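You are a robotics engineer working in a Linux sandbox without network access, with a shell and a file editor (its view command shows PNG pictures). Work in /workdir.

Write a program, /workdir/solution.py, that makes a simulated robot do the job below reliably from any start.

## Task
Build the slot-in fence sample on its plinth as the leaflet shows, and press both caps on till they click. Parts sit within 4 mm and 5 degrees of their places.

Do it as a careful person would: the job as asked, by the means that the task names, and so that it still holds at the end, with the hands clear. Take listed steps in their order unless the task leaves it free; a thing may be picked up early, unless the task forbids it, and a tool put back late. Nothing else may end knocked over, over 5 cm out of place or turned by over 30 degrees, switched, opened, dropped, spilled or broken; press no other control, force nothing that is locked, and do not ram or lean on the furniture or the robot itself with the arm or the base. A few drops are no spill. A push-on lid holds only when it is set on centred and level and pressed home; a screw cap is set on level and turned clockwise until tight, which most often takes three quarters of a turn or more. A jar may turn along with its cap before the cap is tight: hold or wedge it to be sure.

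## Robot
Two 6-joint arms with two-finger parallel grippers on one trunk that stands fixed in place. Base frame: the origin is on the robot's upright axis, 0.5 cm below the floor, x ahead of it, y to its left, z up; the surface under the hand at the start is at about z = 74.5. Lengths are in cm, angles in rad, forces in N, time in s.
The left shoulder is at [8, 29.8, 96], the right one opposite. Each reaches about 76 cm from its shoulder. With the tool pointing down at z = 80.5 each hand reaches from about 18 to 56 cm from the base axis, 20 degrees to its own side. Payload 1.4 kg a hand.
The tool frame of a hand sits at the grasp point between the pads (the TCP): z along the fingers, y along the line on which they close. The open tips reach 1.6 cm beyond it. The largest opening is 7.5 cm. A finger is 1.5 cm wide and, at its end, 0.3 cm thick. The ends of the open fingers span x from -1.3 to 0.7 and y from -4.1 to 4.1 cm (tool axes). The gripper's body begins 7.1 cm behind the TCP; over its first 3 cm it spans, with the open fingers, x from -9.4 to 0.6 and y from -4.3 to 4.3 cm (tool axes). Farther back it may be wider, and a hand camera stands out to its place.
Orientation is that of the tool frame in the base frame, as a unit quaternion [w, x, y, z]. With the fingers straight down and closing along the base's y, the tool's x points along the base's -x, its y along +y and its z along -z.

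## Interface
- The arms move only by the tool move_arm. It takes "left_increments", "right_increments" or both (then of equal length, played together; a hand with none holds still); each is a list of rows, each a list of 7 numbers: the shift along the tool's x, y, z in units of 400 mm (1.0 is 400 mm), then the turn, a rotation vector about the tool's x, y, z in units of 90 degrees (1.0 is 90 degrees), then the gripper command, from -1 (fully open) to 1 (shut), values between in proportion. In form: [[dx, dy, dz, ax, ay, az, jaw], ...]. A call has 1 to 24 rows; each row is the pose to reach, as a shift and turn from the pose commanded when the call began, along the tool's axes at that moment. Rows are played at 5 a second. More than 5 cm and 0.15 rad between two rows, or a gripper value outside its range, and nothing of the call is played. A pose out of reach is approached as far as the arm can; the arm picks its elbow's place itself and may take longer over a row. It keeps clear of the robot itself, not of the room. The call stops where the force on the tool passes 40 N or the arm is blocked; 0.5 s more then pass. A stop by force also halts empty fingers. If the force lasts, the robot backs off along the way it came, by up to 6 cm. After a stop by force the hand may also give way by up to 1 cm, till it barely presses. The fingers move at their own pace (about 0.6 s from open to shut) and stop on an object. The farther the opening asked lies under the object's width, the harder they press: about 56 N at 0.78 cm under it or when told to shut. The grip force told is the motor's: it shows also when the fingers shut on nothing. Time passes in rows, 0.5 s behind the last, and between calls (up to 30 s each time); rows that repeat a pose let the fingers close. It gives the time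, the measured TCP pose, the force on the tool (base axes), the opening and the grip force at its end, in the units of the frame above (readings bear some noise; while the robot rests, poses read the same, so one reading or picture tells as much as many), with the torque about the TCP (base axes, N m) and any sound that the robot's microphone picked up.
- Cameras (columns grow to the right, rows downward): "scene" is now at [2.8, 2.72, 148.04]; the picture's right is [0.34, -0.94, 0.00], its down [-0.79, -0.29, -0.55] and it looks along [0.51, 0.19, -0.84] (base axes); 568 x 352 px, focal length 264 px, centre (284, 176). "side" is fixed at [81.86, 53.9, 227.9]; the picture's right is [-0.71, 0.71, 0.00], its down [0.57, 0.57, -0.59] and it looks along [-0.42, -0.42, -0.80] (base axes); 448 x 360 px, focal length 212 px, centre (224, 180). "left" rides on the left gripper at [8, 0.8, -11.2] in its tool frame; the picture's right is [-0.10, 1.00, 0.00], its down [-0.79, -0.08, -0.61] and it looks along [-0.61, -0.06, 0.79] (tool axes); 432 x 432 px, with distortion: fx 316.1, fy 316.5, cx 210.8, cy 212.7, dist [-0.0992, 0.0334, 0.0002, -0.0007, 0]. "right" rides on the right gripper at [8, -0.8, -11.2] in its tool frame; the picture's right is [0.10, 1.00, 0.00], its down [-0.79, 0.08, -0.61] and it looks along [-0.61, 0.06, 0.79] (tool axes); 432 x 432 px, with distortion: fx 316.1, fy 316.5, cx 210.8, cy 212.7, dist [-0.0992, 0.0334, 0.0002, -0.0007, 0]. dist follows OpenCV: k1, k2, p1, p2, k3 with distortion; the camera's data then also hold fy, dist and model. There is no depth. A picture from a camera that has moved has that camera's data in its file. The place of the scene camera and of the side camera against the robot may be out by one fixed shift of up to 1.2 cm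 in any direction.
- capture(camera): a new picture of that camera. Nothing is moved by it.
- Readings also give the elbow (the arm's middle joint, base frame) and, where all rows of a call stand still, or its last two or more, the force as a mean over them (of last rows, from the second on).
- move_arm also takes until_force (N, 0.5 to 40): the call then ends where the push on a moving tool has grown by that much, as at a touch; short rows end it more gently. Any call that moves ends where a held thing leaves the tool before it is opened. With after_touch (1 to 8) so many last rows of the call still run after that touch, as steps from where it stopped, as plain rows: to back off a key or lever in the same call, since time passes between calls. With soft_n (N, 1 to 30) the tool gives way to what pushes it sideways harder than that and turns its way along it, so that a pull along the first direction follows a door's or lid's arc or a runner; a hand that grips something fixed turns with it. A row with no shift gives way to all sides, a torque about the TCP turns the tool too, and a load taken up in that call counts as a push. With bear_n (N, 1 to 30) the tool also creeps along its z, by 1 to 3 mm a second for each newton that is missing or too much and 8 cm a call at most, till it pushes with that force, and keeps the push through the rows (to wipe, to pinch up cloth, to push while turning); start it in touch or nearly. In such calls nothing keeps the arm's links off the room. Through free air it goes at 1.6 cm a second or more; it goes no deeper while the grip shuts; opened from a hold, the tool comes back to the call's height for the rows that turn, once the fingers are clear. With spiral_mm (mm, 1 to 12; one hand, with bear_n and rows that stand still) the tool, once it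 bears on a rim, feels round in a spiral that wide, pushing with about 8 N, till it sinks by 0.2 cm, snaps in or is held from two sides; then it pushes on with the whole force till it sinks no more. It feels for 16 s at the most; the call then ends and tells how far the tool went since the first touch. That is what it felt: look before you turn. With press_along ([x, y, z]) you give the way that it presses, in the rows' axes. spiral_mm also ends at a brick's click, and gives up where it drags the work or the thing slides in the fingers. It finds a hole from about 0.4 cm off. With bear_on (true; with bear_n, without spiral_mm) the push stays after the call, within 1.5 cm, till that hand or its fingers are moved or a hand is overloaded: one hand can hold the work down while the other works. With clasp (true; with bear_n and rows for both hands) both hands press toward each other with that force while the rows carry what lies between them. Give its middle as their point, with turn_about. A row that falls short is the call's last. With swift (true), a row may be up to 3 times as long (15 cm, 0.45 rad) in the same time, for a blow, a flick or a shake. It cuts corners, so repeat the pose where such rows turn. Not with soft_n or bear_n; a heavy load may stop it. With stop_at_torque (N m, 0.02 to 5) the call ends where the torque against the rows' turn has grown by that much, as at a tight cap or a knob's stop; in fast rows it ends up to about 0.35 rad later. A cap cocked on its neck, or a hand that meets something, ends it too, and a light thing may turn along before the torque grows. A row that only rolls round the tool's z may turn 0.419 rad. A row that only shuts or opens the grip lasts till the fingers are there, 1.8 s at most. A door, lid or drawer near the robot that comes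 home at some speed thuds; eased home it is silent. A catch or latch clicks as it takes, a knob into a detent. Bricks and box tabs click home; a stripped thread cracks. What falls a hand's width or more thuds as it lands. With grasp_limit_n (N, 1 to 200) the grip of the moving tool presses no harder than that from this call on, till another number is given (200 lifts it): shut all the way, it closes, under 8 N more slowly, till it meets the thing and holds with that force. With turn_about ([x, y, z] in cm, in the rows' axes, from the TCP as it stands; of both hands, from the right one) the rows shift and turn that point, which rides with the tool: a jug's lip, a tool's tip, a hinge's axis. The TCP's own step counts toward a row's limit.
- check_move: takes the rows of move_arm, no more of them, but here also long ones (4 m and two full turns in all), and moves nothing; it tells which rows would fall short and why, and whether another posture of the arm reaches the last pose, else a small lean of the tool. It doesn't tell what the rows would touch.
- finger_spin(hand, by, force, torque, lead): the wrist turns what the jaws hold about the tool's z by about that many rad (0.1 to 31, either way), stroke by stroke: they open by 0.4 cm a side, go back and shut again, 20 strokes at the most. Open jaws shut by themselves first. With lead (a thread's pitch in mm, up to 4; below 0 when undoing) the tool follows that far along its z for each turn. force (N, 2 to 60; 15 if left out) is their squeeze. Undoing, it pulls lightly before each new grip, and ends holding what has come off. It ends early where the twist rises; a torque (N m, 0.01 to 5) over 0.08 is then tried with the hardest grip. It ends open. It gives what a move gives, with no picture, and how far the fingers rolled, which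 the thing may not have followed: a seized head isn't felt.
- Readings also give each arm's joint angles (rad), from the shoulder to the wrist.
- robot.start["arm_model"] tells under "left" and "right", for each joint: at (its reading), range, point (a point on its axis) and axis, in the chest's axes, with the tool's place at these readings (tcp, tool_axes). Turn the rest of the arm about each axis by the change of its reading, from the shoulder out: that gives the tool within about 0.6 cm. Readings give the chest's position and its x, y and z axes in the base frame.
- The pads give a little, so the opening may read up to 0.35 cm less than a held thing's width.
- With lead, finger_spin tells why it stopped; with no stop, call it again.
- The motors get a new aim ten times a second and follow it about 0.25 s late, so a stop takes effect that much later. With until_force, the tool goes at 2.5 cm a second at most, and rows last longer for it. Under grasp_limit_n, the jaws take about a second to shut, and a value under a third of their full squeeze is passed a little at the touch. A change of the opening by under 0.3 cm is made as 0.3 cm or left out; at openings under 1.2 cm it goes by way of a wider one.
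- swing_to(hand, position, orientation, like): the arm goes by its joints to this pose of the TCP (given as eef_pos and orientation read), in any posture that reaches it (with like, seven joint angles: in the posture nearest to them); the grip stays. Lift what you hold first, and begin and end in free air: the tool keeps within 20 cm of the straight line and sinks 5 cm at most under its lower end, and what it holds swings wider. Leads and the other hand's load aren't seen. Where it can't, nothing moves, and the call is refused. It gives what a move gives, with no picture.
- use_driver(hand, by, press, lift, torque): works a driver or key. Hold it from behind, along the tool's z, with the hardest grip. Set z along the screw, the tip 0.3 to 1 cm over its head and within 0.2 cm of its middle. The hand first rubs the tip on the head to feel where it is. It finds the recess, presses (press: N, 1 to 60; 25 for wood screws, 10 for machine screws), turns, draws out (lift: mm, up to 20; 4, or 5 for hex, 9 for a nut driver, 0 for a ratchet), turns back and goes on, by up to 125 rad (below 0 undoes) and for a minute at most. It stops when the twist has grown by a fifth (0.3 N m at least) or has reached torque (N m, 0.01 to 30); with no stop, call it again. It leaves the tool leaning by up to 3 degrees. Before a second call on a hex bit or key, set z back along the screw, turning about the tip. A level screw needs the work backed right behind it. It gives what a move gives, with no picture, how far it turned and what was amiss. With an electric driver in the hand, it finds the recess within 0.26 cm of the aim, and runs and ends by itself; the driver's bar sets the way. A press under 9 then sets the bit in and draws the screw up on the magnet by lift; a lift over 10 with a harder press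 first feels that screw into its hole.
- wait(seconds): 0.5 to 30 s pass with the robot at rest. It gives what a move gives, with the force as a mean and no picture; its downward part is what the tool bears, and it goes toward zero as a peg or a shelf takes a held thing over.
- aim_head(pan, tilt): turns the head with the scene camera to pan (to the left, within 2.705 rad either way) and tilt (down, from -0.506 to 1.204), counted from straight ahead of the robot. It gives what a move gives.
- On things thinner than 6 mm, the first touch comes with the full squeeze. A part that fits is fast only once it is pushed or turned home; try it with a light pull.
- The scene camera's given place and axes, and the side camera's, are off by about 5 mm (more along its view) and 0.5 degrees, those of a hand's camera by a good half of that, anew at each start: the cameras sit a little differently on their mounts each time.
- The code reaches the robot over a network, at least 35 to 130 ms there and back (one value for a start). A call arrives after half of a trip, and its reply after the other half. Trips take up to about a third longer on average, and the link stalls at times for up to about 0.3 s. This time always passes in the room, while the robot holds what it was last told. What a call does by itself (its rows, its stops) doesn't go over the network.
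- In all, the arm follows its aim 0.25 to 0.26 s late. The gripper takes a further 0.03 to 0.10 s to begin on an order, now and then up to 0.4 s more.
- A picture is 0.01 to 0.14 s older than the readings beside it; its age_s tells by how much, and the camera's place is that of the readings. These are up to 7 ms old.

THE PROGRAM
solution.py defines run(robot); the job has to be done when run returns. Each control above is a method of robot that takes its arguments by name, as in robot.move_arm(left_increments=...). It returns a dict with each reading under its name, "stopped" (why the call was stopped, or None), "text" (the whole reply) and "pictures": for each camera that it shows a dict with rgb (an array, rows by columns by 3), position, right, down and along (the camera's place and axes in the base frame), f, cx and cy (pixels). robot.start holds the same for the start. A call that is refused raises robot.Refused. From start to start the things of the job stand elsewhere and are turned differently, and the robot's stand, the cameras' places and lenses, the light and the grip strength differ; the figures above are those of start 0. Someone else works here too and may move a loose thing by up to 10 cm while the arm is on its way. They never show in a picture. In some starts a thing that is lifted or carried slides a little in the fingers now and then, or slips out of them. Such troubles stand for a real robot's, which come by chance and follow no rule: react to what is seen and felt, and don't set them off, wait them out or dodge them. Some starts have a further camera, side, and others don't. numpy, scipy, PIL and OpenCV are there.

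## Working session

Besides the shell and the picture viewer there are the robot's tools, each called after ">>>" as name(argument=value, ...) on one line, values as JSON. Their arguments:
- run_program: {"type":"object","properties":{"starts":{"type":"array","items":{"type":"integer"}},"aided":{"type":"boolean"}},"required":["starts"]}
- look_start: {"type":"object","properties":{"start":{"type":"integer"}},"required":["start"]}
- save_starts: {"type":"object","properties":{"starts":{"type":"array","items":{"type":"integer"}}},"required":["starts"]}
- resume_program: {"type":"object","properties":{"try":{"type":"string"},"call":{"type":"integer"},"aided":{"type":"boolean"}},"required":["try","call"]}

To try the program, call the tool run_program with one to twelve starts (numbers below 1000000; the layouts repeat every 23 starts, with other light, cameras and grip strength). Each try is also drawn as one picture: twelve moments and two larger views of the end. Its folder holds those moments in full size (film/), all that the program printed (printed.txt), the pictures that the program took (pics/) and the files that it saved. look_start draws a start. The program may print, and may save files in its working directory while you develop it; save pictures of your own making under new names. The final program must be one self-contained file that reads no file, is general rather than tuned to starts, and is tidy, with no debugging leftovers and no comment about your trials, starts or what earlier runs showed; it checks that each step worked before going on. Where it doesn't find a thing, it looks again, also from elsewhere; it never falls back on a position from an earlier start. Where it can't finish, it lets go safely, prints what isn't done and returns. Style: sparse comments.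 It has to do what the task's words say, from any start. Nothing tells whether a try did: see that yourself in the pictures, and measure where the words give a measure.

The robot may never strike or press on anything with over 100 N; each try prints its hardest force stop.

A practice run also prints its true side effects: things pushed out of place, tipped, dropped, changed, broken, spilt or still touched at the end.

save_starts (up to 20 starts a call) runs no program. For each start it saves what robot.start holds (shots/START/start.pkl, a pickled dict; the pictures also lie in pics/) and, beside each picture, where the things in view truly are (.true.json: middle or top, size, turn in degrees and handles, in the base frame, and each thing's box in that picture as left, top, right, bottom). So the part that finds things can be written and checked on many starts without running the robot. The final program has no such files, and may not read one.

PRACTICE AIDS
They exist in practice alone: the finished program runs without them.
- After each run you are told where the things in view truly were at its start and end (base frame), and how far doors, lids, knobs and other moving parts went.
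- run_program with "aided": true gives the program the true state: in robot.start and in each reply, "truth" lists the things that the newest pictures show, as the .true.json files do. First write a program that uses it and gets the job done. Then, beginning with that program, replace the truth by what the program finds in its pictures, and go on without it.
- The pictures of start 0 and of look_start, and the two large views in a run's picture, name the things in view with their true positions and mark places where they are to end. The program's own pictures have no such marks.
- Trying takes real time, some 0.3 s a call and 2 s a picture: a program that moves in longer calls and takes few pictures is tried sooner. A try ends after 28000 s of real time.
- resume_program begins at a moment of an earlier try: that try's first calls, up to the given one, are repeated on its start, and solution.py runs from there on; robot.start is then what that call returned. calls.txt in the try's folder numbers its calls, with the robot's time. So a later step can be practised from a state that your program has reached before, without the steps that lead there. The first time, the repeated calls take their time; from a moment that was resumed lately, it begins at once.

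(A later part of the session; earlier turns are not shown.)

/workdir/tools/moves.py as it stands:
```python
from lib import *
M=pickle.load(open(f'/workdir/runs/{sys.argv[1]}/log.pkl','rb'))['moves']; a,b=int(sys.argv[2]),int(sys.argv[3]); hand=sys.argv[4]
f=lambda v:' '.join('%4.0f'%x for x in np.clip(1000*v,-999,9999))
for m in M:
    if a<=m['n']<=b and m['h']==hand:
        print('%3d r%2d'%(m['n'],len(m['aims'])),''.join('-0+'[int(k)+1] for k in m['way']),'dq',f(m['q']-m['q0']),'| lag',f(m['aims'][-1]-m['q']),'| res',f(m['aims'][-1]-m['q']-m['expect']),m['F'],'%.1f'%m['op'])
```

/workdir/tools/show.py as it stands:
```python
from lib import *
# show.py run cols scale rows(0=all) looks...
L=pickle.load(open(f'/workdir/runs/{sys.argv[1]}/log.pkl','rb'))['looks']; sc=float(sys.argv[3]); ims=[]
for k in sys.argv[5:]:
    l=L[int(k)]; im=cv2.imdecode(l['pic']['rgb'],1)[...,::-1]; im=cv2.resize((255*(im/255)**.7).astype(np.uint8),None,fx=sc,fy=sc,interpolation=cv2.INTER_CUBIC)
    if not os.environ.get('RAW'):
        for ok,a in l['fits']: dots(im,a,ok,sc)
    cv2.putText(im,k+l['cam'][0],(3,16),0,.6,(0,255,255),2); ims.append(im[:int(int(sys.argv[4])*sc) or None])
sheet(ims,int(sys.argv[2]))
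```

```bash
cd /workdir; grep -v '^  look' runs/013_start0/printed.txt | sed -n 1,52p | cut -c1-150; cd tools; export OMP_NUM_THREADS=1; python moves.py 013_start0 176 220 right;  python show.py 013_start0 3 1.25 330 28 29 30 31 32 33
```

```text
fetch post [53.1  55.9  85.82] cost 0.16 left tip -0 None
  took post left off [-0.03  0.21  0.2 ] opening 3.9 3.8277330172648436
low [1. 1. 0.] grip left [ 0.    0.94 -0.35 -0.   -0.13  0.33]
miss mm [-0.26  0.84 -0.25 -0.05  0.64 -0.18] true [52.4, 33.8, 92.0] y-78.0 t11
ENTERED post off mm [-1.61  0.78  1.85] deg [0.11 0.48 0.22] [1.4, -0.8, -2.7]
down off mm [-1.13  0.44 -0.8 ] deg [0.18 0.01 0.21]
end true [50.7, 34.7, 88.4] y-76.0 t0
CHECKPOINT post-1 60 clock 125.7 real 83
fetch post [61.6  -1.1  85.94] cost 0.04 left tip -0 None
  took post left off [0.07 0.02 0.11] opening 3.9 3.844820843879699
low [1. 1. 0.] grip left [-0.    0.98 -0.18  0.   -0.    0.24]
miss mm [ 0.35  0.03 -1.65  0.47 -0.13 -1.81] true [57.6, 12.6, 91.8] y-77.0 t12
miss mm [-0.66 -1.33 -0.38 -0.77 -1.26 -0.53] true [57.4, 12.7, 92.0] y-77.0 t12
miss mm [0.88 0.45 0.26 0.93 0.43 0.38] true [57.6, 12.5, 92.1] y-77.0 t11
ENTERED post off mm [-0.64  0.75  3.38] deg [ 0.25 -0.05  0.34] [2.1, -1.4, -3.6]
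down off mm [ 0.06  0.62 -0.57] deg [ 0.26 -0.26  0.13]
end true [55.9, 13.6, 88.4] y-76.0 t0
CHECKPOINT post1 85 clock 186.8 real 135
fetch rail [35.7 51.8 75.6] cost 1.54 left tip -0 [37.87 19.5  89.92]
  took rail left off [0.02 0.1  0.04] opening 1.69 1.6680254459729231
  took rail right off [ 0.08 -0.03 -0.12] opening 1.68 1.6680254459729231
low [ 0. -1.  0.] grip right [-0.   -1.    0.   -0.23  1.15 -0.  ]
miss mm [ 1.15  0.62 -0.53  1.48 -3.33  0.62] true [53.2, 24.0, 101.2] y105.0 t21
miss mm [2.47 1.04 3.22 2.41 1.44 4.33] true [53.1, 24.2, 101.5] y104.0 t21
miss mm [-0.94  0.09  1.15 -0.92 -0.15  0.92] true [53.0, 24.4, 101.2] y104.0 t20
ENTERED rail off mm [-3.23 -1.64  1.05] deg [ 0.02 -0.36 -0.28] [-1.9, -3.9, 0.3]
down off mm [ 1.38  0.72 -0.27] deg [ 0.25 -0.13  0.13] [-1.6, -3.9, 1.5]
end off mm [ 0.22 -0.49 -0.42] deg [ 0.37  0.18 -0.1 ] true [53.3, 24.2, 81.0] y104.0 t0 [([50.7, 34.7, 88.4], -76.0, 0, [77.2, 99.6]), ([55.9, 13.6, 
CHECKPOINT bar0 120 clock 262.9 real 207
fetch larch [21.1  42.3  76.15] cost 1.68 left tip -0 [32.68 20.95 89.83]
  took larch left off [-0.04  0.11  0.02] opening 1.69 1.6679735382566208
  took larch right off [-0.05  0.01  0.06] opening 2.87 2.85233344707789
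low [ 0. -1.  0.] grip right [ 0.    1.   -0.   -1.77 -1.12 -0.  ]
miss mm [ 0.02 -0.85  2.36 -0.01 -0.38  1.87] true [53.1, 24.1, 102.1] y-76.0 t21
miss mm [ 0.27 -0.55  1.93  0.27 -0.51  1.92] true [53.1, 24.1, 102.0] y-76.0 t20
miss mm [ 0.38 -0.76  2.2   0.38 -0.61  1.73] true [53.1, 24.0, 101.8] y-76.0 t20
ENTERED larch off mm [2.46 1.84 3.38] deg [ 0.41  0.58 -0.31] [-1.9, -5.7, 0.6]
down off mm [1.01 0.2  2.43] deg [ 0.53  0.59 -0.12] [-2.8, -2.5, 1.5]
end off mm [-0.25  0.34 -0.53] deg [-0.06  0.04 -0.04] true [53.3, 24.1, 83.4] y-76.0 t0 [([50.7, 34.7, 88.4], -76.0, 0, [77.2, 99.6]), ([55.9, 13.6, 
CHECKPOINT bar1 157 clock 347.8 real 290
fetch larch [38.4  -7.5  76.15] cost 1.65 left tip -0 [40.16 -9.15 84.  ]
  took larch left off [ 0.   -0.06 -0.07] opening 1.71 1.6678493960005494
  took larch right off [-0.02  0.03  0.07] opening 2.86 2.8521211564743125
low [0. 1. 0.] grip right [-0.17  0.99 -0.    2.34 -1.1  -0.  ]
miss mm [-0.75 -0.61 -1.38 -0.65 -1.76 -1.03] true [53.4, 24.6, 101.7] y-77.0 t19
miss mm [-3.48 -2.94 -0.46 -3.55 -1.78  0.31] true [53.5, 24.6, 101.9] y-76.0 t19
miss mm [-0.16 -0.48 -2.56 -0.13 -0.67 -2.05] true [53.9, 24.2, 101.7] y-77.0 t19
HANGS larch off mm [ 1.05  1.86 10.93] deg [ 1.38  0.96 -0.26] [0.5, 0.3, 0.9]
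low [0. 1. 0.] grip right [-0.17  0.99 -0.    2.13 -1.13  0.09]
miss mm [-0.29  1.06  3.18 -0.2  -0.03  3.31] true [53.6, 24.4, 102.1] y-77.0 t19
miss mm [-0.31  0.63 -0.49 -0.29  0.47 -0.17] true [53.7, 24.3, 101.7] y-76.0 t19
HANGS larch off mm [1.65 0.84 7.43] deg [ 0.65  0.91 -0.2 ] [-0.6, -0.8, 1.2]
178 r21 ++-+++ dq  695  455 -999  408 1015  698 | lag    4   14  -20   -6    8    6 | res   -0    5   -4    2   -0   -4 [-1.4, -2.3, -0.8] 2.9
179 r 3 +++-++ dq    3    4   66  -70    2    0 | lag    4    9    5  -26    9    7 | res    0   -2    1    2    1   -2 [0.7, 0.8, 0.7] 2.9
184 r15 000000 dq    7    9  -12    9   19   -4 | lag   -1   -7   -8  -13   -1    2 | res   -1    1   -2    4   -1   -1 [1.0, 1.6, -0.8] 2.9
186 r15 000000 dq   -3    0    3  -12   -8  -10 | lag   -1   -8   -7  -12   -1    7 | res   -1   -1    0    2   -1    4 [-0.2, -1.8, -1.4] 2.9
187 r15 000000 dq   -6   -2    5    0    0    5 | lag   -1   -6  -11  -11   -3    3 | res   -0    1   -4    2   -3   -1 [3.5, 2.5, -0.4] 2.9
188 r15 000000 dq   -1   -2    4   -2   -4   -2 | lag   -1   -6  -16   -8   -0    6 | res   -0    1   -8    4    1    2 [0.2, 1.5, -0.3] 2.9
189 r17 +++-+- dq   19   82  272 -768   61 -234 | lag    5   13   12   -5    3    1 | res    2    2    9   18   -3    2 [0.5, 0.3, 0.9] 2.9
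191 r 3 +--++- dq   -2  -38  -15   65   -1   -5 | lag    5  -26  -22  -12    7    4 | res    2   -1   -4  -10    1    5 [0.1, 0.9, -2.3] 2.9
192 r 9 ++-+-+ dq   -9  -40 -343  792  -58  243 | lag    1   12  -24   -4  -13    6 | res   -3    2   -7    2   -6   -2 [-3.4, -3.3, -2.1] 2.9
193 r 2 --+--+ dq   -5   -6   70  -61   -4   -2 | lag   -5  -25    2  -32   -7   10 | res   -1    1   -2   -7    2    1 [2.5, 3.6, 0.4] 2.9
197 r15 000000 dq    0    2    4  -17   11   -2 | lag    0   -8   -6  -14    1    7 | res    0   -1    2    4    1    4 [-0.7, -1.5, -0.2] 2.9
199 r15 000000 dq   -2    4    1    1   -9    0 | lag   -0  -11   -3  -14   -0    7 | res   -0   -3    4    1   -1    2 [1.3, 1.4, -0.1] 2.9
200 r18 +++-+- dq   19   68  299 -764   58 -225 | lag    6   16    6  -17    6   -5 | res    2    7    0    9   -2   -6 [-0.6, -0.8, 1.2] 2.9
202 r 3 +--++- dq    0  -42  -16   63    2   -2 | lag    4  -25  -19  -12    5    4 | res    0    2   -3   -8   -2    2 [-2.3, -2.2, -2.1] 2.9
203 r21 -++++- dq  -22  -30 -361  782  -69  231 | lag   -5   13    3   -6   14   -5 | res   -1    3   -2    1    5   -4 [0.2, 0.0, 0.2] 2.9
204 r 3 +-+-+- dq    7   -2   84  -74   14   -4 | lag    5  -28   -6  -22    4    1 | res    2   -2  -11    4   -5    3 [2.5, 2.7, -0.7] 2.9
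210 r15 000000 dq    7   -5   -2   -3   13    5 | lag   -2   -3   -6  -17   -3    5 | res   -2    4    1   -2   -5    2 [0.3, -0.5, -0.9] 2.9
212 r15 000000 dq   -7    9    3  -11  -18   -3 | lag    0   -5  -12  -12    3    6 | res    1   -1   -6    4    4    2 [0.2, 0.6, -0.6] 2.9
213 r15 000000 dq   -5    3    0    6    5    3 | lag   -1   -6  -12  -17   -3    3 | res    0   -1   -5   -2   -2   -2 [-1.8, -1.8, -2.2] 2.9
214 r15 000000 dq    1    0  -12   -6   -1   -3 | lag   -2   -6   -1  -11   -1    7 | res   -1   -1    7    4    0    2 [-1.6, -1.8, -1.1] 2.9
215 r18 +++-+- dq   19   75  293 -773   57 -236 | lag    4   16    9   -4    6    4 | res    1    3    7   22   -0    3 [0.4, 0.8, 0.8] 2.9
217 r 3 +--++- dq   -1  -35  -20   58    0   -3 | lag    4  -28  -17   -9    6    3 | res    1   -5    1   -3   -0    3 [0.3, -0.4, -1.9] 2.9
```

View /workdir/v/a.png

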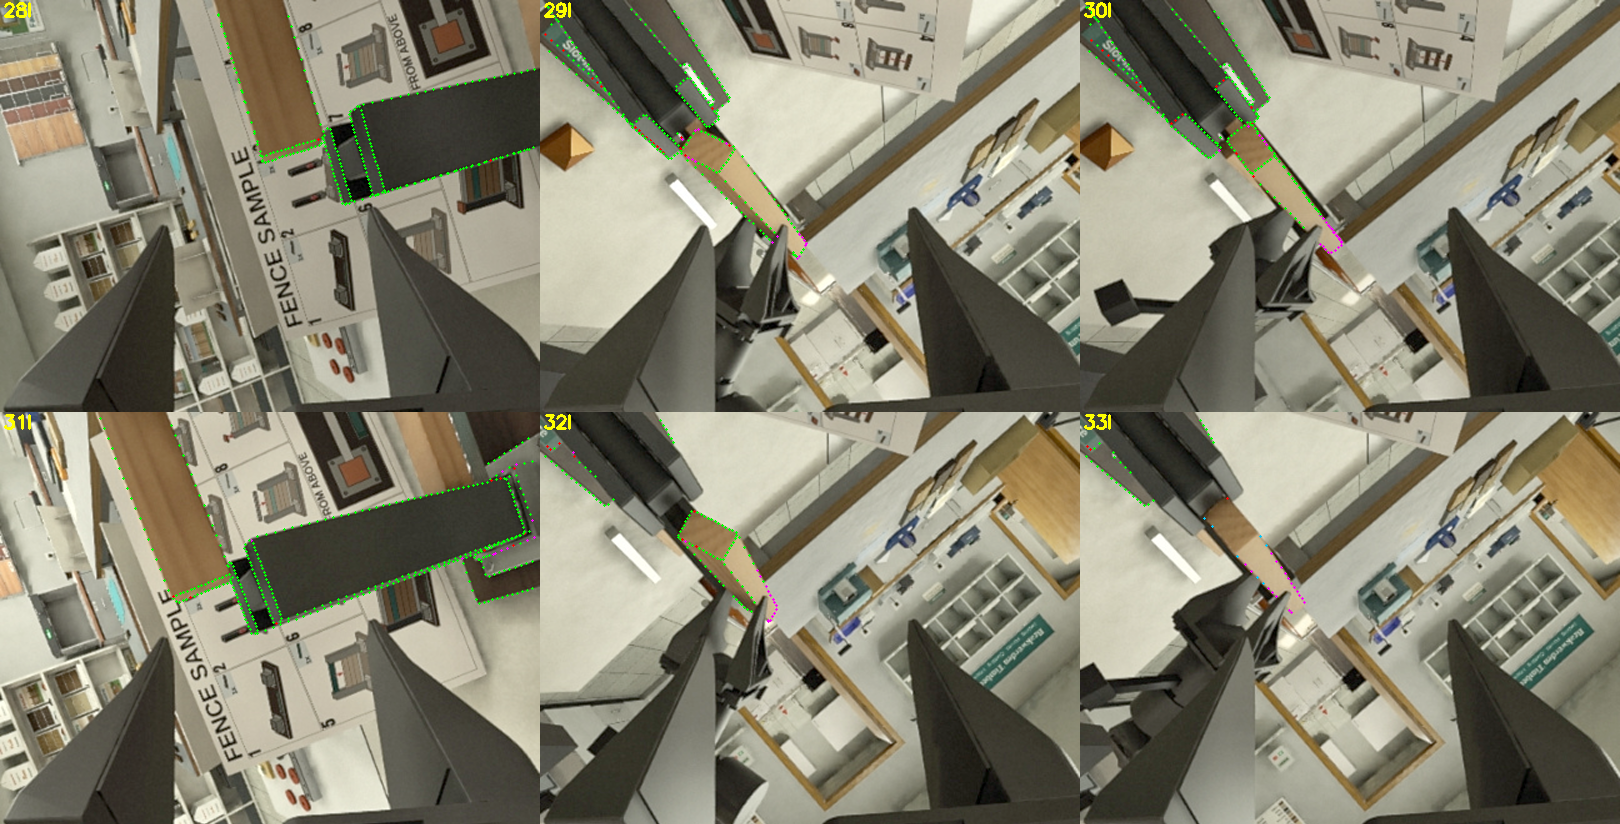

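```bash
cd /workdir && ls && wc -l src/* tools/* && cat tools/build.sh && cat src/a_geo.py
```

```text
__pycache__
old
pics
runs
shots
solution.py
src
start0
tools
v
   195 src/a_geo.py
   214 src/b_world.py
   193 src/c_sight.py
   238 src/d_motion.py
   240 src/e_skill.py
   152 src/g_job.py
    13 src/x3.py
    73 src/x4.py
    77 src/z_dev.py
     7 tools/build.sh
    36 tools/c1.py
    35 tools/c2.py
    34 tools/c3.py
    35 tools/c4.py
   342 tools/cal1.pkl
    10 tools/crop.py
    48 tools/dimfit.py
    12 tools/dims.py
    19 tools/kin0.py
    28 tools/lib.py
    13 tools/mont.py
     6 tools/moves.py
    39 tools/plan.py
    13 tools/q1.py
     8 tools/q2.py
    10 tools/q3.py
    29 tools/reach.py
     9 tools/show.py
    16 tools/stats.py
    26 tools/t1.py
    12 tools/t_kin.py
   108 tools/v0.py
  2290 total
#!/bin/bash
# build.sh [experiment file [checkpoint]]: no argument builds the final program
cd /workdir; if [ -z "$1" ]; then cat src/[a-g]_*.py > solution.py; else cat src/[a-g]_*.py src/z_dev.py "$1" > solution.py; fi
if [ -n "$2" ]; then python -c "
import base64,zlib,pickle,sys
b=open('runs/$2.pkl','rb').read(); print('\nSAVED=%r'%base64.b64encode(zlib.compress(b))); print('call',pickle.loads(b)['n'],file=sys.stderr)" >> solution.py; fi
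python -m py_compile solution.py && wc -l solution.py
"""Builds the slot-in fence sample: posts, rail, slats, rail, caps."""
import itertools

import cv2
import numpy as np
from scipy.spatial import ConvexHull
from scipy.spatial.transform import Rotation

# ---------------------------------------------------------------- geometry

X, Y, UP = np.eye(3)
QUARTER = np.pi / 2
deg = np.radians
norm = np.linalg.norm
inv = np.linalg.inv


def unit(v):
    return np.asarray(v, float) / (norm(v, axis=-1, keepdims=True) + 1e-12)


def rot(v):
    return Rotation.from_rotvec(v).as_matrix()


def rotvec(R):
    return Rotation.from_matrix(R).as_rotvec()


def turn(axis, angle):
    R = np.zeros(np.shape(angle) + (3, 3))
    i, j = (axis + 1) % 3, (axis + 2) % 3
    R[..., axis, axis] = 1
    R[..., i, i] = R[..., j, j] = np.cos(angle)
    R[..., j, i] = np.sin(angle)
    R[..., i, j] = -R[..., j, i]
    return R


def wrap(a, period=2 * np.pi):
    return (a + period / 2) % period - period / 2


def pose(p=(0, 0, 0), R=np.eye(3)):
    T = np.zeros(np.broadcast_shapes(np.shape(p)[:-1], np.shape(R)[:-2]) + (4, 4))
    T[..., :3, :3], T[..., :3, 3], T[..., 3, 3] = R, p, 1
    return T


def apply(T, points):
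    out = np.atleast_2d(points) @ np.swapaxes(T[..., :3, :3], -1, -2) + T[..., None, :3, 3]
    return out if np.ndim(points) > 1 else out[..., 0, :]


def shifted(T, d):
    return pose(T[..., :3, 3] + d, T[..., :3, :3])


def twist(v):
    return pose(v[..., :3], rot(v[..., 3:]))


def gap(A, B):
    D = inv(A) @ B
    return norm(D[..., :3, 3], axis=-1), np.arccos(np.clip((np.trace(D, 0, -1, -2) - 2) / 2, -1, 1))


def between(A, B, n):
    k, D = np.linspace(0, 1, n + 1)[1:, None], inv(A) @ B
    return A @ pose(k * D[:3, 3], rot(k * rotvec(D[:3, :3])))


def heading(v):
    return np.arctan2(v[..., 1], v[..., 0])


def tool_axes(toward, lean=0., roll=0.):
    """Fingers down, leaning by `lean` toward a heading, then rolled about themselves."""
    return turn(2, toward) @ turn(1, -lean) @ np.diag([-1., 1., -1.]) @ turn(2, roll)


def grid(*axes):
    return np.array(list(itertools.product(*axes)), float)


def box_distance(points, T, half):
    d = np.abs((points - T[:3, 3]) @ T[:3, :3]) - half
    return norm(np.maximum(d, 0), axis=-1) + np.minimum(d.max(-1), 0)


def ball_distance(centres, others, radii):
    return (norm(centres[..., None, :] - others[..., None, :, :], axis=-1) - radii).min(-1)


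def faces(corners):
    planes = ConvexHull(corners).equations
    return planes[np.unique(np.round(planes, 5), axis=0, return_index=True)[1]]


def crossed(eye, points, solids, shrink=0.):
    """Which lines from the eye to the points pass through one of the convex solids."""
    out = np.zeros(len(points), bool)
    for planes in solids:
        a = points @ planes[:, :3].T + planes[:, 3] + shrink
        b = eye @ planes[:, :3].T + planes[:, 3] + shrink - a
        t = -a / np.where(b == 0, 1e-12, b)
        out |= np.where(b < 0, t, 0).max(1).clip(0) < np.where(b >= 0, t, 1).min(1).clip(max=1)
    return out


# ---------------------------------------------------------------- the arms' build

SIDE = {'left': 1, 'right': -1}
OTHER = {'left': 'right', 'right': 'left'}
LIMITS = np.array([[-1.9, 1.9], [-1.535, 2.059], [.035, 3.054], [-1.535, 1.535], [.25, 2.89], [-2.059, 2.059]])
UPPER, FORE, FORE_BEND, LINK = 26.4, np.hypot(24.5, 6.), np.arctan2(6., 24.5), 7.4
WRIST_TO_TCP = np.array([4.4, 0., 16.63])
FULL_OPEN, TIP, FINGER_BALLS = 7.5, 1.6, 22
MASSES = [(1, (0, 0, 13), 1.2), (2, (-5, 0, 13), .9), (3, (-4, 0, 5), .45), (4, (0, 0, 0), .4), (6, (-3, 0, -11), .9)]
LINK_BALLS = [(1, np.array([(0, 0, z, 4.2) for z in (8, 14, 20)])),
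              (2, np.array([(0, 0, 0, 5.5), (-5, 0, 1, 4.5)] + [(-6, 0, z, 3.6) for z in (6, 11, 16, 20)])),
              (3, np.array([(0, 0, 0, 3.8), (-6.5, 0, LINK, 3.6), (-3, 0, 3.5, 3.)]))]
ROBOT_BOXES = [(pose([5, 0, 86]), np.array([12.3, 42.3, 2.3])), (pose([-3.8, 0, 120]), np.array([3., 3., 32.]))]


def shoulder(hand):
    return np.array([6., 30. * SIDE[hand], 96.])


def frames(hand, q):
    """The frames of the six joints and of the tool, for one posture or many."""
    q, s = np.asarray(q, float), SIDE[hand]
    steps = [(2, -s * q[..., 0], [2., 0, 0]), (1, q[..., 1], [0, 0, UPPER]), (1, q[..., 2], [-6., 0, 24.5]),
             (1, q[..., 3], [0, 0, LINK]), (0, s * (QUARTER - q[..., 4]), [0., 0, 0]), (2, -s * q[..., 5], WRIST_TO_TCP)]
    R, p, out = np.eye(3), shoulder(hand), []
    for axis, angle, link in steps:
        R = R @ turn(axis, angle)
        out.append(pose(p, R))
        p = p + R @ link
    return out + [pose(p, R)]


def tool_at(hand, q):
    return frames(hand, q)[-1]


def solve(hand, T):
    """Elbow-up joint angles for tool poses, and the room left in rad (below 0: out of reach)."""
    s, R = SIDE[hand], T[..., :3, :3]
    w = T[..., :3, 3] - R @ WRIST_TO_TCP - shoulder(hand)
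    toward = heading(w)
    R = turn(2, -toward) @ R
    pitch = np.arctan2(R[..., 0, 2], R[..., 2, 2]) % (2 * np.pi)
    tilt = np.arcsin(np.clip(-R[..., 1, 2], -1, 1))
    R = turn(0, -tilt) @ turn(1, -pitch) @ R
    r, h = np.hypot(w[..., 0], w[..., 1]) - 2. - LINK * np.sin(pitch), w[..., 2] - LINK * np.cos(pitch)
    c = (r * r + h * h - UPPER ** 2 - FORE ** 2) / (2 * UPPER * FORE)
    bend = np.arccos(np.clip(c, -1, 1))
    q2 = np.arctan2(r, h) - np.arctan2(FORE * np.sin(bend), UPPER + FORE * np.cos(bend))
    q3 = bend + FORE_BEND
    q = np.stack([-s * toward, q2, q3, pitch - q2 - q3, QUARTER - s * tilt, -s * heading(R[..., 0])], -1)
    return q, np.minimum(np.minimum(q - LIMITS[:, 0], LIMITS[:, 1] - q).min(-1), .96 - c)


def torques(hand, q, loads):
    """The joint torques (N m) from loads, each given as (frame, point in it, force in base axes)."""
    F, s = np.array(frames(hand, q)), SIDE[hand]
    axes = F[np.arange(6), :3, (2, 1, 1, 1, 0, 2)] * np.array([-s, 1, 1, 1, -s, -s])[:, None]
    return sum((axes * np.cross(apply(F[k], point) - F[:6, :3, 3], force)).sum(1) * (np.arange(6) <= k) / 100
               for k, point, force in loads)


def weight_torques(hand, q):
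    return torques(hand, q, [(k, centre, -9.81 * mass * UP) for k, centre, mass in MASSES])


def hand_balls(hand, width):
    """Balls (x, y, z, radius) that fill the hand, in the tool frame."""
    finger = [(-.3, .15, 1.3, .3), (.3, .15, 1.3, .3), (-1.2, .3, 0, .4), (.3, .3, 0, .4), (0, .5, -1.8, .55),
              (-2.2, .5, -1.8, .55), (-.2, .8, -3.6, .8), (-3.6, .8, -3.6, .8), (-.4, 1., -5.6, 1.),
              (-3.4, 1., -5.6, 1.), (-6.4, 1., -5.8, 1.)]
    balls = [(x, s * (width / 2 + y), z, r) for x, y, z, r in finger for s in (1, -1)]
    balls += [(x, y, -8.2, 1.3) for x in (-8.3, -5.7, -3.1, -.5) for y in (-3.3, 0, 3.3)]
    balls += [(-4.4, 0, z, 3.2) for z in (-11.5, -15, -18.5)]
    side = .8 * SIDE[hand]
    return np.array(balls + [(8.8, side, -12.3, 2.2), (5.2, side, -13, 1.2), (2.8, side, -13, 1.2), (.4, side, -13, 1.2)])


def arm_balls(hand, q, in_hand):
    """Centres (..., n, 3) and radii of the hand's balls followed by the links' balls."""
    F = frames(hand, q)
    groups = [(6, in_hand)] + LINK_BALLS
    return np.concatenate([apply(F[k], b[:, :3]) for k, b in groups], -2), np.concatenate([b[:, 3] for _, b in groups])
```

```bash
cd /workdir && cat src/b_world.py src/c_sight.py
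```

```text
# ---------------------------------------------------------------- the parts, at nominal size

SOCKET_X, SOCKET_TOP, SOCKET_FLOOR = 11., 5.5, 2.7
POST_HALF, POST_LENGTH, FOOT, GROOVE_HALF, WEB_HALF = 2., 22.7, 3.1, 1., .87
BAR_LENGTH, BAR_THICK, SLAT_HEIGHT = 19.9, 1.8, 3.
CAP_HALF, CAP_HEIGHT, SKIRT, CAP_DEPTH = 2.34, 2.2, 1.2, .9
BEVEL = .055
POST_TOP = SOCKET_FLOOR + POST_LENGTH
STACK = ['rail', 'larch', 'larch', 'larch', 'teal', 'larch', 'rail']


def span(half, middle=0.):
    return middle - half, middle + half


def ring(x, y, z):
    c = [(x[0], y[0], z), (x[1], y[0], z), (x[1], y[1], z), (x[0], y[1], z)]
    return [(c[i - 1], c[i]) for i in range(4)]


def uprights(x, y, z):
    return [((a, b, z[0]), (a, b, z[1])) for a in x for b in y]


def wires(x, y, z):
    return ring(x, y, z[0]) + ring(x, y, z[1]) + uprights(x, y, z)


class Shape:
    """Convex solids, and edges: the `tinted` ones bound faces of the part's own colour."""

    def __init__(self, solids, tinted, plain=()):
        self.solids = [faces(corners) for corners in solids]
        self.edges = np.array(list(tinted) + list(plain), float)
        self.tinted = np.arange(len(self.edges)) < len(tinted)
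        corners = np.concatenate(solids)
        self.middle, self.half = (corners.max(0) + corners.min(0)) / 2, np.ptp(corners, axis=0) / 2
        slender = self.half.max() > 4 * np.median(self.half)
        self.ends = (abs(unit(self.edges[:, 1] - self.edges[:, 0]))[:, self.half.argmax()] < .5) & slender


def plinth_shape():
    board = span(17.05), span(6.02), (.49, 2.26)
    solids, plain = [grid(*board)], ring(span(5.5), (-5.1, -3.1), 2.28)
    for x in (-SOCKET_X, SOCKET_X):
        plate, socket = (span(4.02, x), span(4.02), (2.26, 2.68)), (span(2.45, x), span(2.45), (2.68, SOCKET_TOP))
        solids += [grid(*plate), grid(*socket[:2], (2.68, SOCKET_TOP - .1))]
        plain += ring(*plate[:2], 2.68) + uprights(*socket) + ring(*socket[:2], SOCKET_TOP)
    return Shape(solids, wires(*board), plain)


def post_shape():
    w, low, top = span(POST_HALF - BEVEL), BEVEL - POST_LENGTH / 2, POST_LENGTH / 2 - BEVEL
    foot, z = (w, w, (low, low + FOOT - BEVEL)), (low + FOOT - BEVEL, top)
    flanges = [(w, (GROOVE_HALF, w[1]), z), (w, (w[0], -GROOVE_HALF), z)]
    solids = [grid(*b) for b in flanges + [foot, (span(WEB_HALF), span(GROOVE_HALF), z)]]
    tinted = ring(w, w, z[0]) + uprights(w, w, z) + [e for f in flanges for e in ring(*f[:2], top)]
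    return Shape(solids, tinted, uprights(*foot) + ring(w, w, low))


def bar_shape(height):
    box = span(BAR_LENGTH / 2 - BEVEL / 2), span(BAR_THICK / 2 - BEVEL), span(height / 2 - BEVEL)
    return Shape([grid(*box)], wires(*box))


def cap_shape():
    w, low = span(CAP_HALF), -CAP_HEIGHT / 2
    skirt, apex = (w, w, (low, low + SKIRT)), (0, 0, -low)
    return Shape([np.vstack([grid(*skirt), apex])], wires(*skirt) + [(c, apex) for c in grid(w, w, [low + SKIRT])])


def finger_corners(width, side):
    corners = [(.6, 0, TIP), (-.3, 0, TIP), (.6, .3, TIP), (-.3, .3, TIP), (.7, 0, -5.9), (-5.6, 0, -5.9), (.7, 2.5, -5.9),
               (-5.6, 2.5, -5.9)]
    return (np.array(corners) + [0, width / 2, 0]) * [1, side, 1]


SHAPES = {'plinth': plinth_shape(), 'post': post_shape(), 'rail': bar_shape(BAR_THICK), 'larch': bar_shape(SLAT_HEIGHT),
          'teal': bar_shape(SLAT_HEIGHT), 'cap': cap_shape()}
PLINTH_BOXES = [((0, 0, 1.35), (17.1, 6.1, 1.35))] + [((x, 0, 4), (2.5, 2.5, 1.5)) for x in (-SOCKET_X, SOCKET_X)]
HAND_SOLIDS = [faces(grid(*b)) for b in [((-9.8, 1.6), span(5.), (-10, -6)), (span(3.6, -4.4), span(3.6), (-21, -10))]]
CAMERA_SOLID = faces(grid((0, 11), span(2.8), (-15, -10)))
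LINK_SOLIDS = [(1, faces(grid(span(4.5), span(4.5), (0, 31)))), (2, faces(grid((-10, 3), span(4.5), (-4, 27)))),
               (3, faces(grid((-10, 4), span(4), (-4, 11))))]


# ---------------------------------------------------------------- what is believed about the world

JOINT_ERRORS = {'offset': deg([1.5, 1.5, 1.5, 3, 3, 3]), 'gain': [.006, .015, .008, .006, .004, .004],
                'sag': [1e-6, .001, .001, .005, .005, .005], 'backlash': [.001, .0007, .0005, .0007, .001, .001],
                'slop': [.001, .001, .0012, .002, .002, .002]}
USUAL_BACKLASH = np.array([-.0017, -.0008, -.0003, -.0004, -.0004, -.0005])
USUAL_POSTURE = np.array([.4, .5, 1.5, .4, QUARTER, 0])


class Thing:
    def __init__(self, kind, slot):
        self.kind, self.slot, self.shape = kind, slot, SHAPES[kind]
        self.on, self.at, self.scaled = None, np.eye(4), np.zeros(3)


class World:
    """One Gaussian belief over the arms' and cameras' errors, the parts' size, the table and every part's pose."""

    def __init__(self, table):
        self.x, self.P = np.zeros(0), np.zeros((0, 0))
        self.slots = {'size': self.extend([.05], 1.), 'table': self.extend([.9], table),
                      'scene': self.extend([.8, .8, .8, .01, .01, .01])}
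        for hand in SIDE:
            self.slots[hand, 'camera'] = self.extend([.25, .25, .45, .005, .005, .005])
            for name, sigma in JOINT_ERRORS.items():
                self.slots[hand, name] = self.extend(sigma, USUAL_BACKLASH if name == 'backlash' else 0.)
        self.things = [Thing(kind, self.extend([1e-4] * 6)) for kind in ['plinth', 'post', 'post', *STACK, 'cap', 'cap']]
        self.plinth, self.fixtures = self.things[0], list(ROBOT_BOXES)
        self.q, self.way, self.opening, self.mount = {}, {hand: np.zeros(6) for hand in SIDE}, {}, {}

    def extend(self, sigma, value=0.):
        n = len(self.x)
        self.x, self.P = np.r_[self.x, value + np.zeros(len(sigma))], np.pad(self.P, (0, len(sigma)))
        self.doubt(slice(n, None), sigma)
        return slice(n, len(self.x))

    def doubt(self, slot, sigma):
        self.P[slot, slot] += np.diag(np.square(sigma)) if np.ndim(sigma) == 1 else sigma

    def get(self, name, x=None):
        return (self.x if x is None else x)[..., self.slots[name]]

    @property
    def size(self):
        return self.get('size')[0]

    @property
    def table(self):
        return self.get('table')[0]

    def moved(self, hand, q):
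        """Takes new joint readings; the unexplained part of the arm's error fades with the way travelled."""
        step = q - self.q.get(hand, q)
        self.q[hand] = q
        self.way[hand] = np.clip(self.way[hand] + step / np.maximum(-USUAL_BACKLASH, .001), -1, 1)
        slot, keep = self.slots[hand, 'slop'], np.exp(-norm(step) / 1.5 - .1 * (abs(step) > .001))
        self.x[slot] *= keep
        self.P[slot] *= keep[:, None]
        self.P[:, slot] *= keep
        self.doubt(slot, np.sqrt(1 - keep ** 2) * JOINT_ERRORS['slop'])

    def joint_error(self, hand, q, x=None):
        factors = 1, q - USUAL_POSTURE, weight_torques(hand, q), self.way[hand], 1
        return sum(self.get((hand, name), x) * f for name, f in zip(JOINT_ERRORS, factors))

    def posture(self, hand, x=None):
        return self.q[hand] + self.joint_error(hand, self.q[hand], x)

    def frame(self, name, x=None):
        if name in SIDE:
            return tool_at(name, self.posture(name, x))
        return pose(self.get('table', x) * UP) if name == 'table' else self.place(self.plinth, x)

    def local(self, thing, x=None):
        d, at = (self.x if x is None else x)[..., thing.slot], thing.at
        return pose(at[:3, 3] + d[..., :3] + self.get('size', x) * thing.scaled, rot(d[..., 3:]) @ at[:3, :3])

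    def place(self, thing, x=None):
        return self.frame(thing.on, x) @ self.local(thing, x)

    def reach(self, hand, T):
        """As solve, with the room that is left to the true joints and to their commands alike."""
        q, room = solve(hand, T)
        commanded = q - self.get((hand, 'offset'))
        spare = np.minimum(commanded - LIMITS[:, 0], LIMITS[:, 1] - commanded).min(-1)
        return q, np.minimum(room, np.minimum(spare, .96 - np.cos(commanded[..., 2] - FORE_BEND)))

    def spread(self, measure):
        """The standard deviations of what a function of the state gives."""
        L = np.linalg.cholesky(self.P + 1e-14 * np.eye(len(self.x)))
        return norm(measure(self.x + 1e-3 * L.T) - measure(self.x), axis=0) / 1e-3

    def loosen(self, thing, sigma, lengthwise=0.):
        """Allows for the part having moved by this much, and along its length by more."""
        along = np.r_[self.local(thing)[:3, thing.shape.half.argmax()], 0, 0, 0] * lengthwise * thing.shape.ends.any()
        self.doubt(thing.slot, np.diag(np.square(sigma)) + np.outer(along, along))

    def put(self, thing, on, at, sigma, scaled=(0, 0, 0)):
        """Starts a part's pose afresh: `at` in the frame `on`, plus an offset that scales with the parts."""
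        thing.on, thing.at, thing.scaled = on, at, np.array(scaled, float)
        self.x[thing.slot] = self.P[thing.slot] = self.P[:, thing.slot] = 0
        self.doubt(thing.slot, sigma)

    def put_on_table(self, thing, T, spread, swing):
        R, shape = resting(T[:3, :3]), thing.shape
        height = 0. if thing is self.plinth else abs(R[2]) @ shape.half
        self.put(thing, 'table', pose(T[:3, 3] * [1, 1, 0], R), [spread, spread, .01, .001, .001, swing], height * UP)

    def known(self, kind=None):
        return [t for t in self.things if t.on and kind in (None, t.kind)]

    def held(self, hand):
        return next((t for t in self.things if t.on == hand), None)

    def boxes(self, thing):
        T, s = self.place(thing), self.size
        if thing is not self.plinth:
            return [(T, thing.shape.half * s)]
        return [(T @ pose(s * np.array(middle)), s * np.array(half)) for middle, half in PLINTH_BOXES]


def resting(R):
    """The nearest orientation with one of the part's axes upright."""
    k = abs(R[2]).argmax()
    axis = np.cross(R[:, k] * np.sign(R[2, k]), UP)
    return rot(unit(axis) * np.arcsin(norm(axis))) @ R


# ---------------------------------------------------------------- seeing

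EDGE_NOISE, EDGE_BIAS, MODEL_ERROR = .45, .3, .025
BINS = 12


def ramp(v, low, high):
    return np.clip((v - low) / (high - low), 0, 1).astype(np.float32)


def sample(image, u):
    u = np.float32(u).reshape(len(u), -1, 2)
    return cv2.remap(image, u[..., 0], u[..., 1], cv2.INTER_LINEAR, borderMode=cv2.BORDER_REPLICATE)


class View:
    """A picture, with the means to fit the parts' edges to it and so to correct the world."""

    def __init__(self, world, camera, picture):
        self.world, self.camera, self.rng = world, camera, np.random.default_rng(0)
        axes = np.c_[picture['right'], picture['down'], picture['along']]
        self.given = pose(picture['position'], Rotation.from_matrix(axes).as_matrix())
        self.f = np.array([picture['f'], picture.get('fy', picture['f'])])
        self.centre, self.dist = np.array([picture['cx'], picture['cy']]) - .5, picture.get('dist', (0, 0))
        self.rgb = np.float32(picture['rgb'])
        self.extent = np.array(self.rgb.shape[1::-1])
        upper = self.rgb[:self.extent[1] * 2 // 3].reshape(-1, 3)
        light = upper.sum(1)
        white = np.median(upper[(light >= np.percentile(light, 55)) & (light <= np.percentile(light, 95))], 0)
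        self.rgb *= 160 / np.maximum(white, 20)
        r, g, b = np.log(cv2.GaussianBlur(self.rgb, (0, 0), .7) + 12).transpose(2, 0, 1)
        level = np.exp((r + g + b) / 3) - 12
        orange, teal = ramp(r - b, .25, .5) * ramp(r - g, .05, .16), ramp(g - r, .12, .35)
        dark, grey = ramp(level, 130, 75), ramp(np.maximum(abs(r - b), abs(r - g)), .35, .2)
        self.like = {'larch': orange, 'cap': orange, 'teal': teal, 'post': dark * grey, 'plinth': dark,
                     'rail': grey * ramp(level, 35, 60)}
        self.slopes = None

    def eye(self, x=None):
        w = self.world
        if self.camera in SIDE:
            return w.frame(self.camera, x) @ w.mount[self.camera] @ twist(w.get((self.camera, 'camera'), x))
        d = w.get('scene', x)
        return shifted(self.given @ twist(d * [0, 0, 0, 1, 1, 1]), d[..., :3])

    def seen_as(self, thing, x=None):
        """Takes the part's nominal shape into the camera's frame."""
        scale = self.world.get('size', x)
        return inv(self.eye(x)) @ self.world.place(thing, x) @ pose(R=scale[..., None] * np.eye(3))

    def pixels(self, D, points):
        p = apply(D, points)
        xy = p[..., :2] / np.maximum(p[..., 2:], 1)
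        r = (xy ** 2).sum(-1, keepdims=True).clip(max=1.5)
        return xy * (1 + self.dist[0] * r + self.dist[1] * r * r) * self.f + self.centre

    def screens(self, thing):
        """What may hide a part: (camera frame to its frame, its solids)."""
        w, eye = self.world, self.eye()
        out = [(inv(self.seen_as(t)), t.shape.solids) for t in w.known() if t is not thing]
        return out + [(inv(T) @ eye, solids) for hand in SIDE for T, solids in arm_solids(w, hand, hand != self.camera)]

    def marks(self, thing, D, screens, edges=True, most=40):
        """Points along the part's visible edges: edge index, place, pixel, normal (outward), whether on the outline."""
        E, solids, Di = thing.shape.edges, thing.shape.solids, inv(D)
        lengths = norm(self.pixels(D, E[:, 0]) - self.pixels(D, E[:, 1]), axis=1)
        counts = (lengths * edges / np.where(thing.shape.ends, 3, 5)).astype(int).clip(0, most)
        e = np.repeat(np.arange(len(E)), counts)
        t = (np.arange(len(e)) - np.repeat(np.cumsum(counts) - counts, counts) + .5) / counts[e]
        points = E[e, 0] + t[:, None] * (E[e, 1] - E[e, 0])
        u, p = self.pixels(D, points), apply(D, points)
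        ok = (u > 4).all(1) & (u < self.extent - 5).all(1) & (p[:, 2] > 4)
        ok[ok] = ~crossed(Di[:3, 3], points[ok], solids, .04)
        for T, others in screens:
            ok[ok] = ~crossed(T[:3, 3], apply(T, p[ok]), others, .04)
        e, points, u, p = e[ok], points[ok], u[ok], p[ok]
        n = unit(self.pixels(D, points + .01 * unit(E[e, 1] - E[e, 0])) - u)[:, ::-1] * [-1, 1]
        beside = np.c_[n, 0 * e] * p[:, 2:] * 1.2 / self.f[0]
        plus, minus = (crossed(Di[:3, 3], apply(Di, 3 * (p + s * beside)), solids) for s in (1, -1))
        return e, points, u, np.where((plus & ~minus)[:, None], -n, n), plus != minus

    def snap(self, thing, e, u, n, outline, reach):
        """The offset along each normal to the likeliest edge in the picture, and whether there is one."""
        d = np.arange(-int(reach.max()) - 3, int(reach.max()) + 4)
        line, along = u[:, None] + d[:, None] * n[:, None], n[:, None, ::-1] * [-1, 1]
        colour = sum(sample(self.rgb, line + k * along) for k in (-1.5, 0, 1.5)) / 3
        g = norm(colour[:, 2:] - colour[:, :-2], axis=-1)
        before, peak, after = g[:, :-2], g[:, 1:-1], g[:, 2:]
        strength = peak / (colour[:, 2:-2].mean(-1) + 25)
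        like = sample(self.like[thing.kind], line)
        inner, outer = like[:, :-4], like[:, 4:]
        fits = np.where(outline[:, None], inner * (1 - .6 * outer), np.maximum(inner, outer))
        fits = np.where(thing.shape.tinted[e, None], fits, 1)
        score = strength / (strength + .3) * (.1 + fits) * np.exp(-(d[2:-2] / reach[:, None]) ** 2)
        score *= (peak > before) & (peak >= after) & (strength > .12) & (fits > .15) & (abs(d[2:-2]) <= reach[:, None] + .5)
        best = np.arange(len(u)), score.argmax(1)
        fine = .5 * (before - after) / np.minimum(before - 2 * peak + after, -1e-6)
        return (d[2:-2] + fine)[best], score[best] > 0

    def evidence(self, thing, e, u, n, outline, radius):
        """How well the picture bears out these marks, for every shift of them up to a radius."""
        if self.slopes is None:
            log = np.log(cv2.GaussianBlur(self.rgb, (0, 0), .8) + 20)
            gx, gy = cv2.Sobel(log, -1, 1, 0) / 8, cv2.Sobel(log, -1, 0, 1) / 8
            across = [norm(gx * np.cos(a) + gy * np.sin(a), axis=-1) for a in np.arange(BINS) * np.pi / BINS]
            clean = [np.float32(across[k] - 1.5 * across[k - BINS // 2]).clip(0) for k in range(BINS)]
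            self.slopes = [cv2.GaussianBlur(m / (m + .04), (0, 0), 1.) for m in clean]

        def around(image, at):
            return cv2.getRectSubPix(image, (2 * radius + 1,) * 2, tuple(np.round(at)))

        like, total = self.like[thing.kind], 0
        for tinted, at, normal, rim in zip(thing.shape.tinted[e], u, n, outline):
            edge = around(self.slopes[int(round(heading(normal) * BINS / np.pi)) % BINS], at)
            if tinted and rim:
                inner = around(like, at - 2 * normal)
                edge = edge * (.3 + .7 * inner) + .5 * (inner - around(like, at + 3 * normal))
            total = total + edge
        return total / max(len(u), 1)

    def coarse(self, thing, L, marks):
        """Tries poses drawn from the belief, each at every shift; gives the state (in units of L) that matches best."""
        x0 = self.world.x
        e, points, u0, n, outline = (part[::len(part) // 70 + 1] for part in marks)
        J = (self.pixels(self.seen_as(thing, x0 + 1e-3 * L.T), points) - u0) / 1e-3
        mean = J.mean(1)
        C = mean.T @ mean + np.eye(2)
        radius = int(min(3.5 * np.sqrt(C.diagonal().max()) + 2, 90))
        shifts = np.stack(np.meshgrid(*[np.arange(-radius, radius + 1)] * 2), -1)
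        prior = .004 * ((shifts @ inv(C)) * shifts).sum(-1)
        best, z = -np.inf, np.zeros(len(x0))
        warp = np.sqrt(((J - mean[:, None]) ** 2).sum(0).mean())
        for spread in (1., .5, .25):
            for trial in z + spread * self.rng.normal(size=(int(np.clip(8 * warp, 2, 40)), len(z))) * (warp > .5):
                u = self.pixels(self.seen_as(thing, x0 + L @ (trial - mean @ inv(C) @ mean.T @ trial)), points)
                score = self.evidence(thing, e, u, n, outline, radius) - prior
                if score.max() > best:
                    best, z, goal = score.max(), trial, np.round(u) + shifts.reshape(-1, 2)[score.argmax()]
        A, z = J.reshape(len(x0), -1).T / np.sqrt(len(e) / 4), np.zeros(len(x0))
        for _ in range(4):
            miss = (goal - self.pixels(self.seen_as(thing, x0 + L @ z), points)).ravel() / np.sqrt(len(e) / 4)
            z = z + np.linalg.solve(np.eye(len(z)) + A.T @ A, A.T @ miss - z)
        return z

    def fit(self, thing, need=.5, least=14):
        """Fits one part. True: found, and the world is corrected. False: not where it was thought. None: not in view."""
        screens, ends = self.screens(thing), thing.shape.ends
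        found = self.match(thing, ~ends, screens, need, least)
        if found and ends.any():
            self.match(thing, ends, screens, need, 6)
        return found

    def match(self, thing, edges, screens, need, least):
        w = self.world
        marks = e, points, u, n, _ = self.marks(thing, self.seen_as(thing), screens, edges)
        if len(e) < least:
            return None
        L = np.linalg.cholesky(w.P + 1e-14 * np.eye(len(w.x)))
        sigma = norm(((self.pixels(self.seen_as(thing, w.x + 1e-3 * L.T), points) - u) * n).sum(-1), axis=0).max() / 1e-3
        z = self.coarse(thing, L, marks) if sigma > 2.5 else np.zeros(len(w.x))
        for reach in np.minimum((7, 4, 2.5, 2), 2 + 3 * sigma):
            D = self.seen_as(thing, w.x + L @ z)
            e, points, u, n, outline = self.marks(thing, D, screens, edges)
            if len(e) < least:
                return False
            offset, found = self.snap(thing, e, u, n, outline, np.full(len(e), reach))
            J = ((self.pixels(self.seen_as(thing, w.x + L @ z + 1e-3 * L.T), points) - u) * n).sum(-1).T / 1e-3
            goal, member = offset + J @ z, e == np.unique(e)[:, None]
            bias = EDGE_BIAS ** 2 + (MODEL_ERROR * self.f[0] / np.median(apply(D, points)[:, 2])) ** 2
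            for _ in range(4):
                weight = found / (1 + ((goal - J @ z) / (.3 * reach)) ** 2) ** (1 if reach > 3 else 2) / EDGE_NOISE ** 2
                both = np.c_[J, goal]
                sums = (member * weight) @ both
                H = (both.T * weight) @ both - (sums.T / (member @ weight + 1 / bias)) @ sums
                information = np.eye(len(z)) + H[:-1, :-1]
                z = np.linalg.solve(information, H[:-1, -1])
        agree = found & (abs(goal - J @ z) < .6 + 2 * np.sqrt(bias))
        telling = outline if outline.sum() >= least / 2 else np.ones(len(e), bool)
        self.last = dict(u=u, n=n, offset=goal - J @ z, agree=agree, found=found, e=e, z=z @ z, sigma=sigma, support=agree[telling].mean())  # DEV
        if agree[telling].mean() < need or z @ z > 30:
            return False
        w.x, w.P = w.x + L @ z, L @ np.linalg.solve(information, L.T)
        return True


def arm_solids(world, hand, whole=True):
    F = frames(hand, world.posture(hand))
    solids = HAND_SOLIDS + [faces(finger_corners(world.opening[hand], side)) for side in (1, -1)]
    if not whole:
        return [(F[6], solids)]
    return [(F[6], solids + [CAMERA_SOLID])] + [(F[k], [planes]) for k, planes in LINK_SOLIDS]
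```

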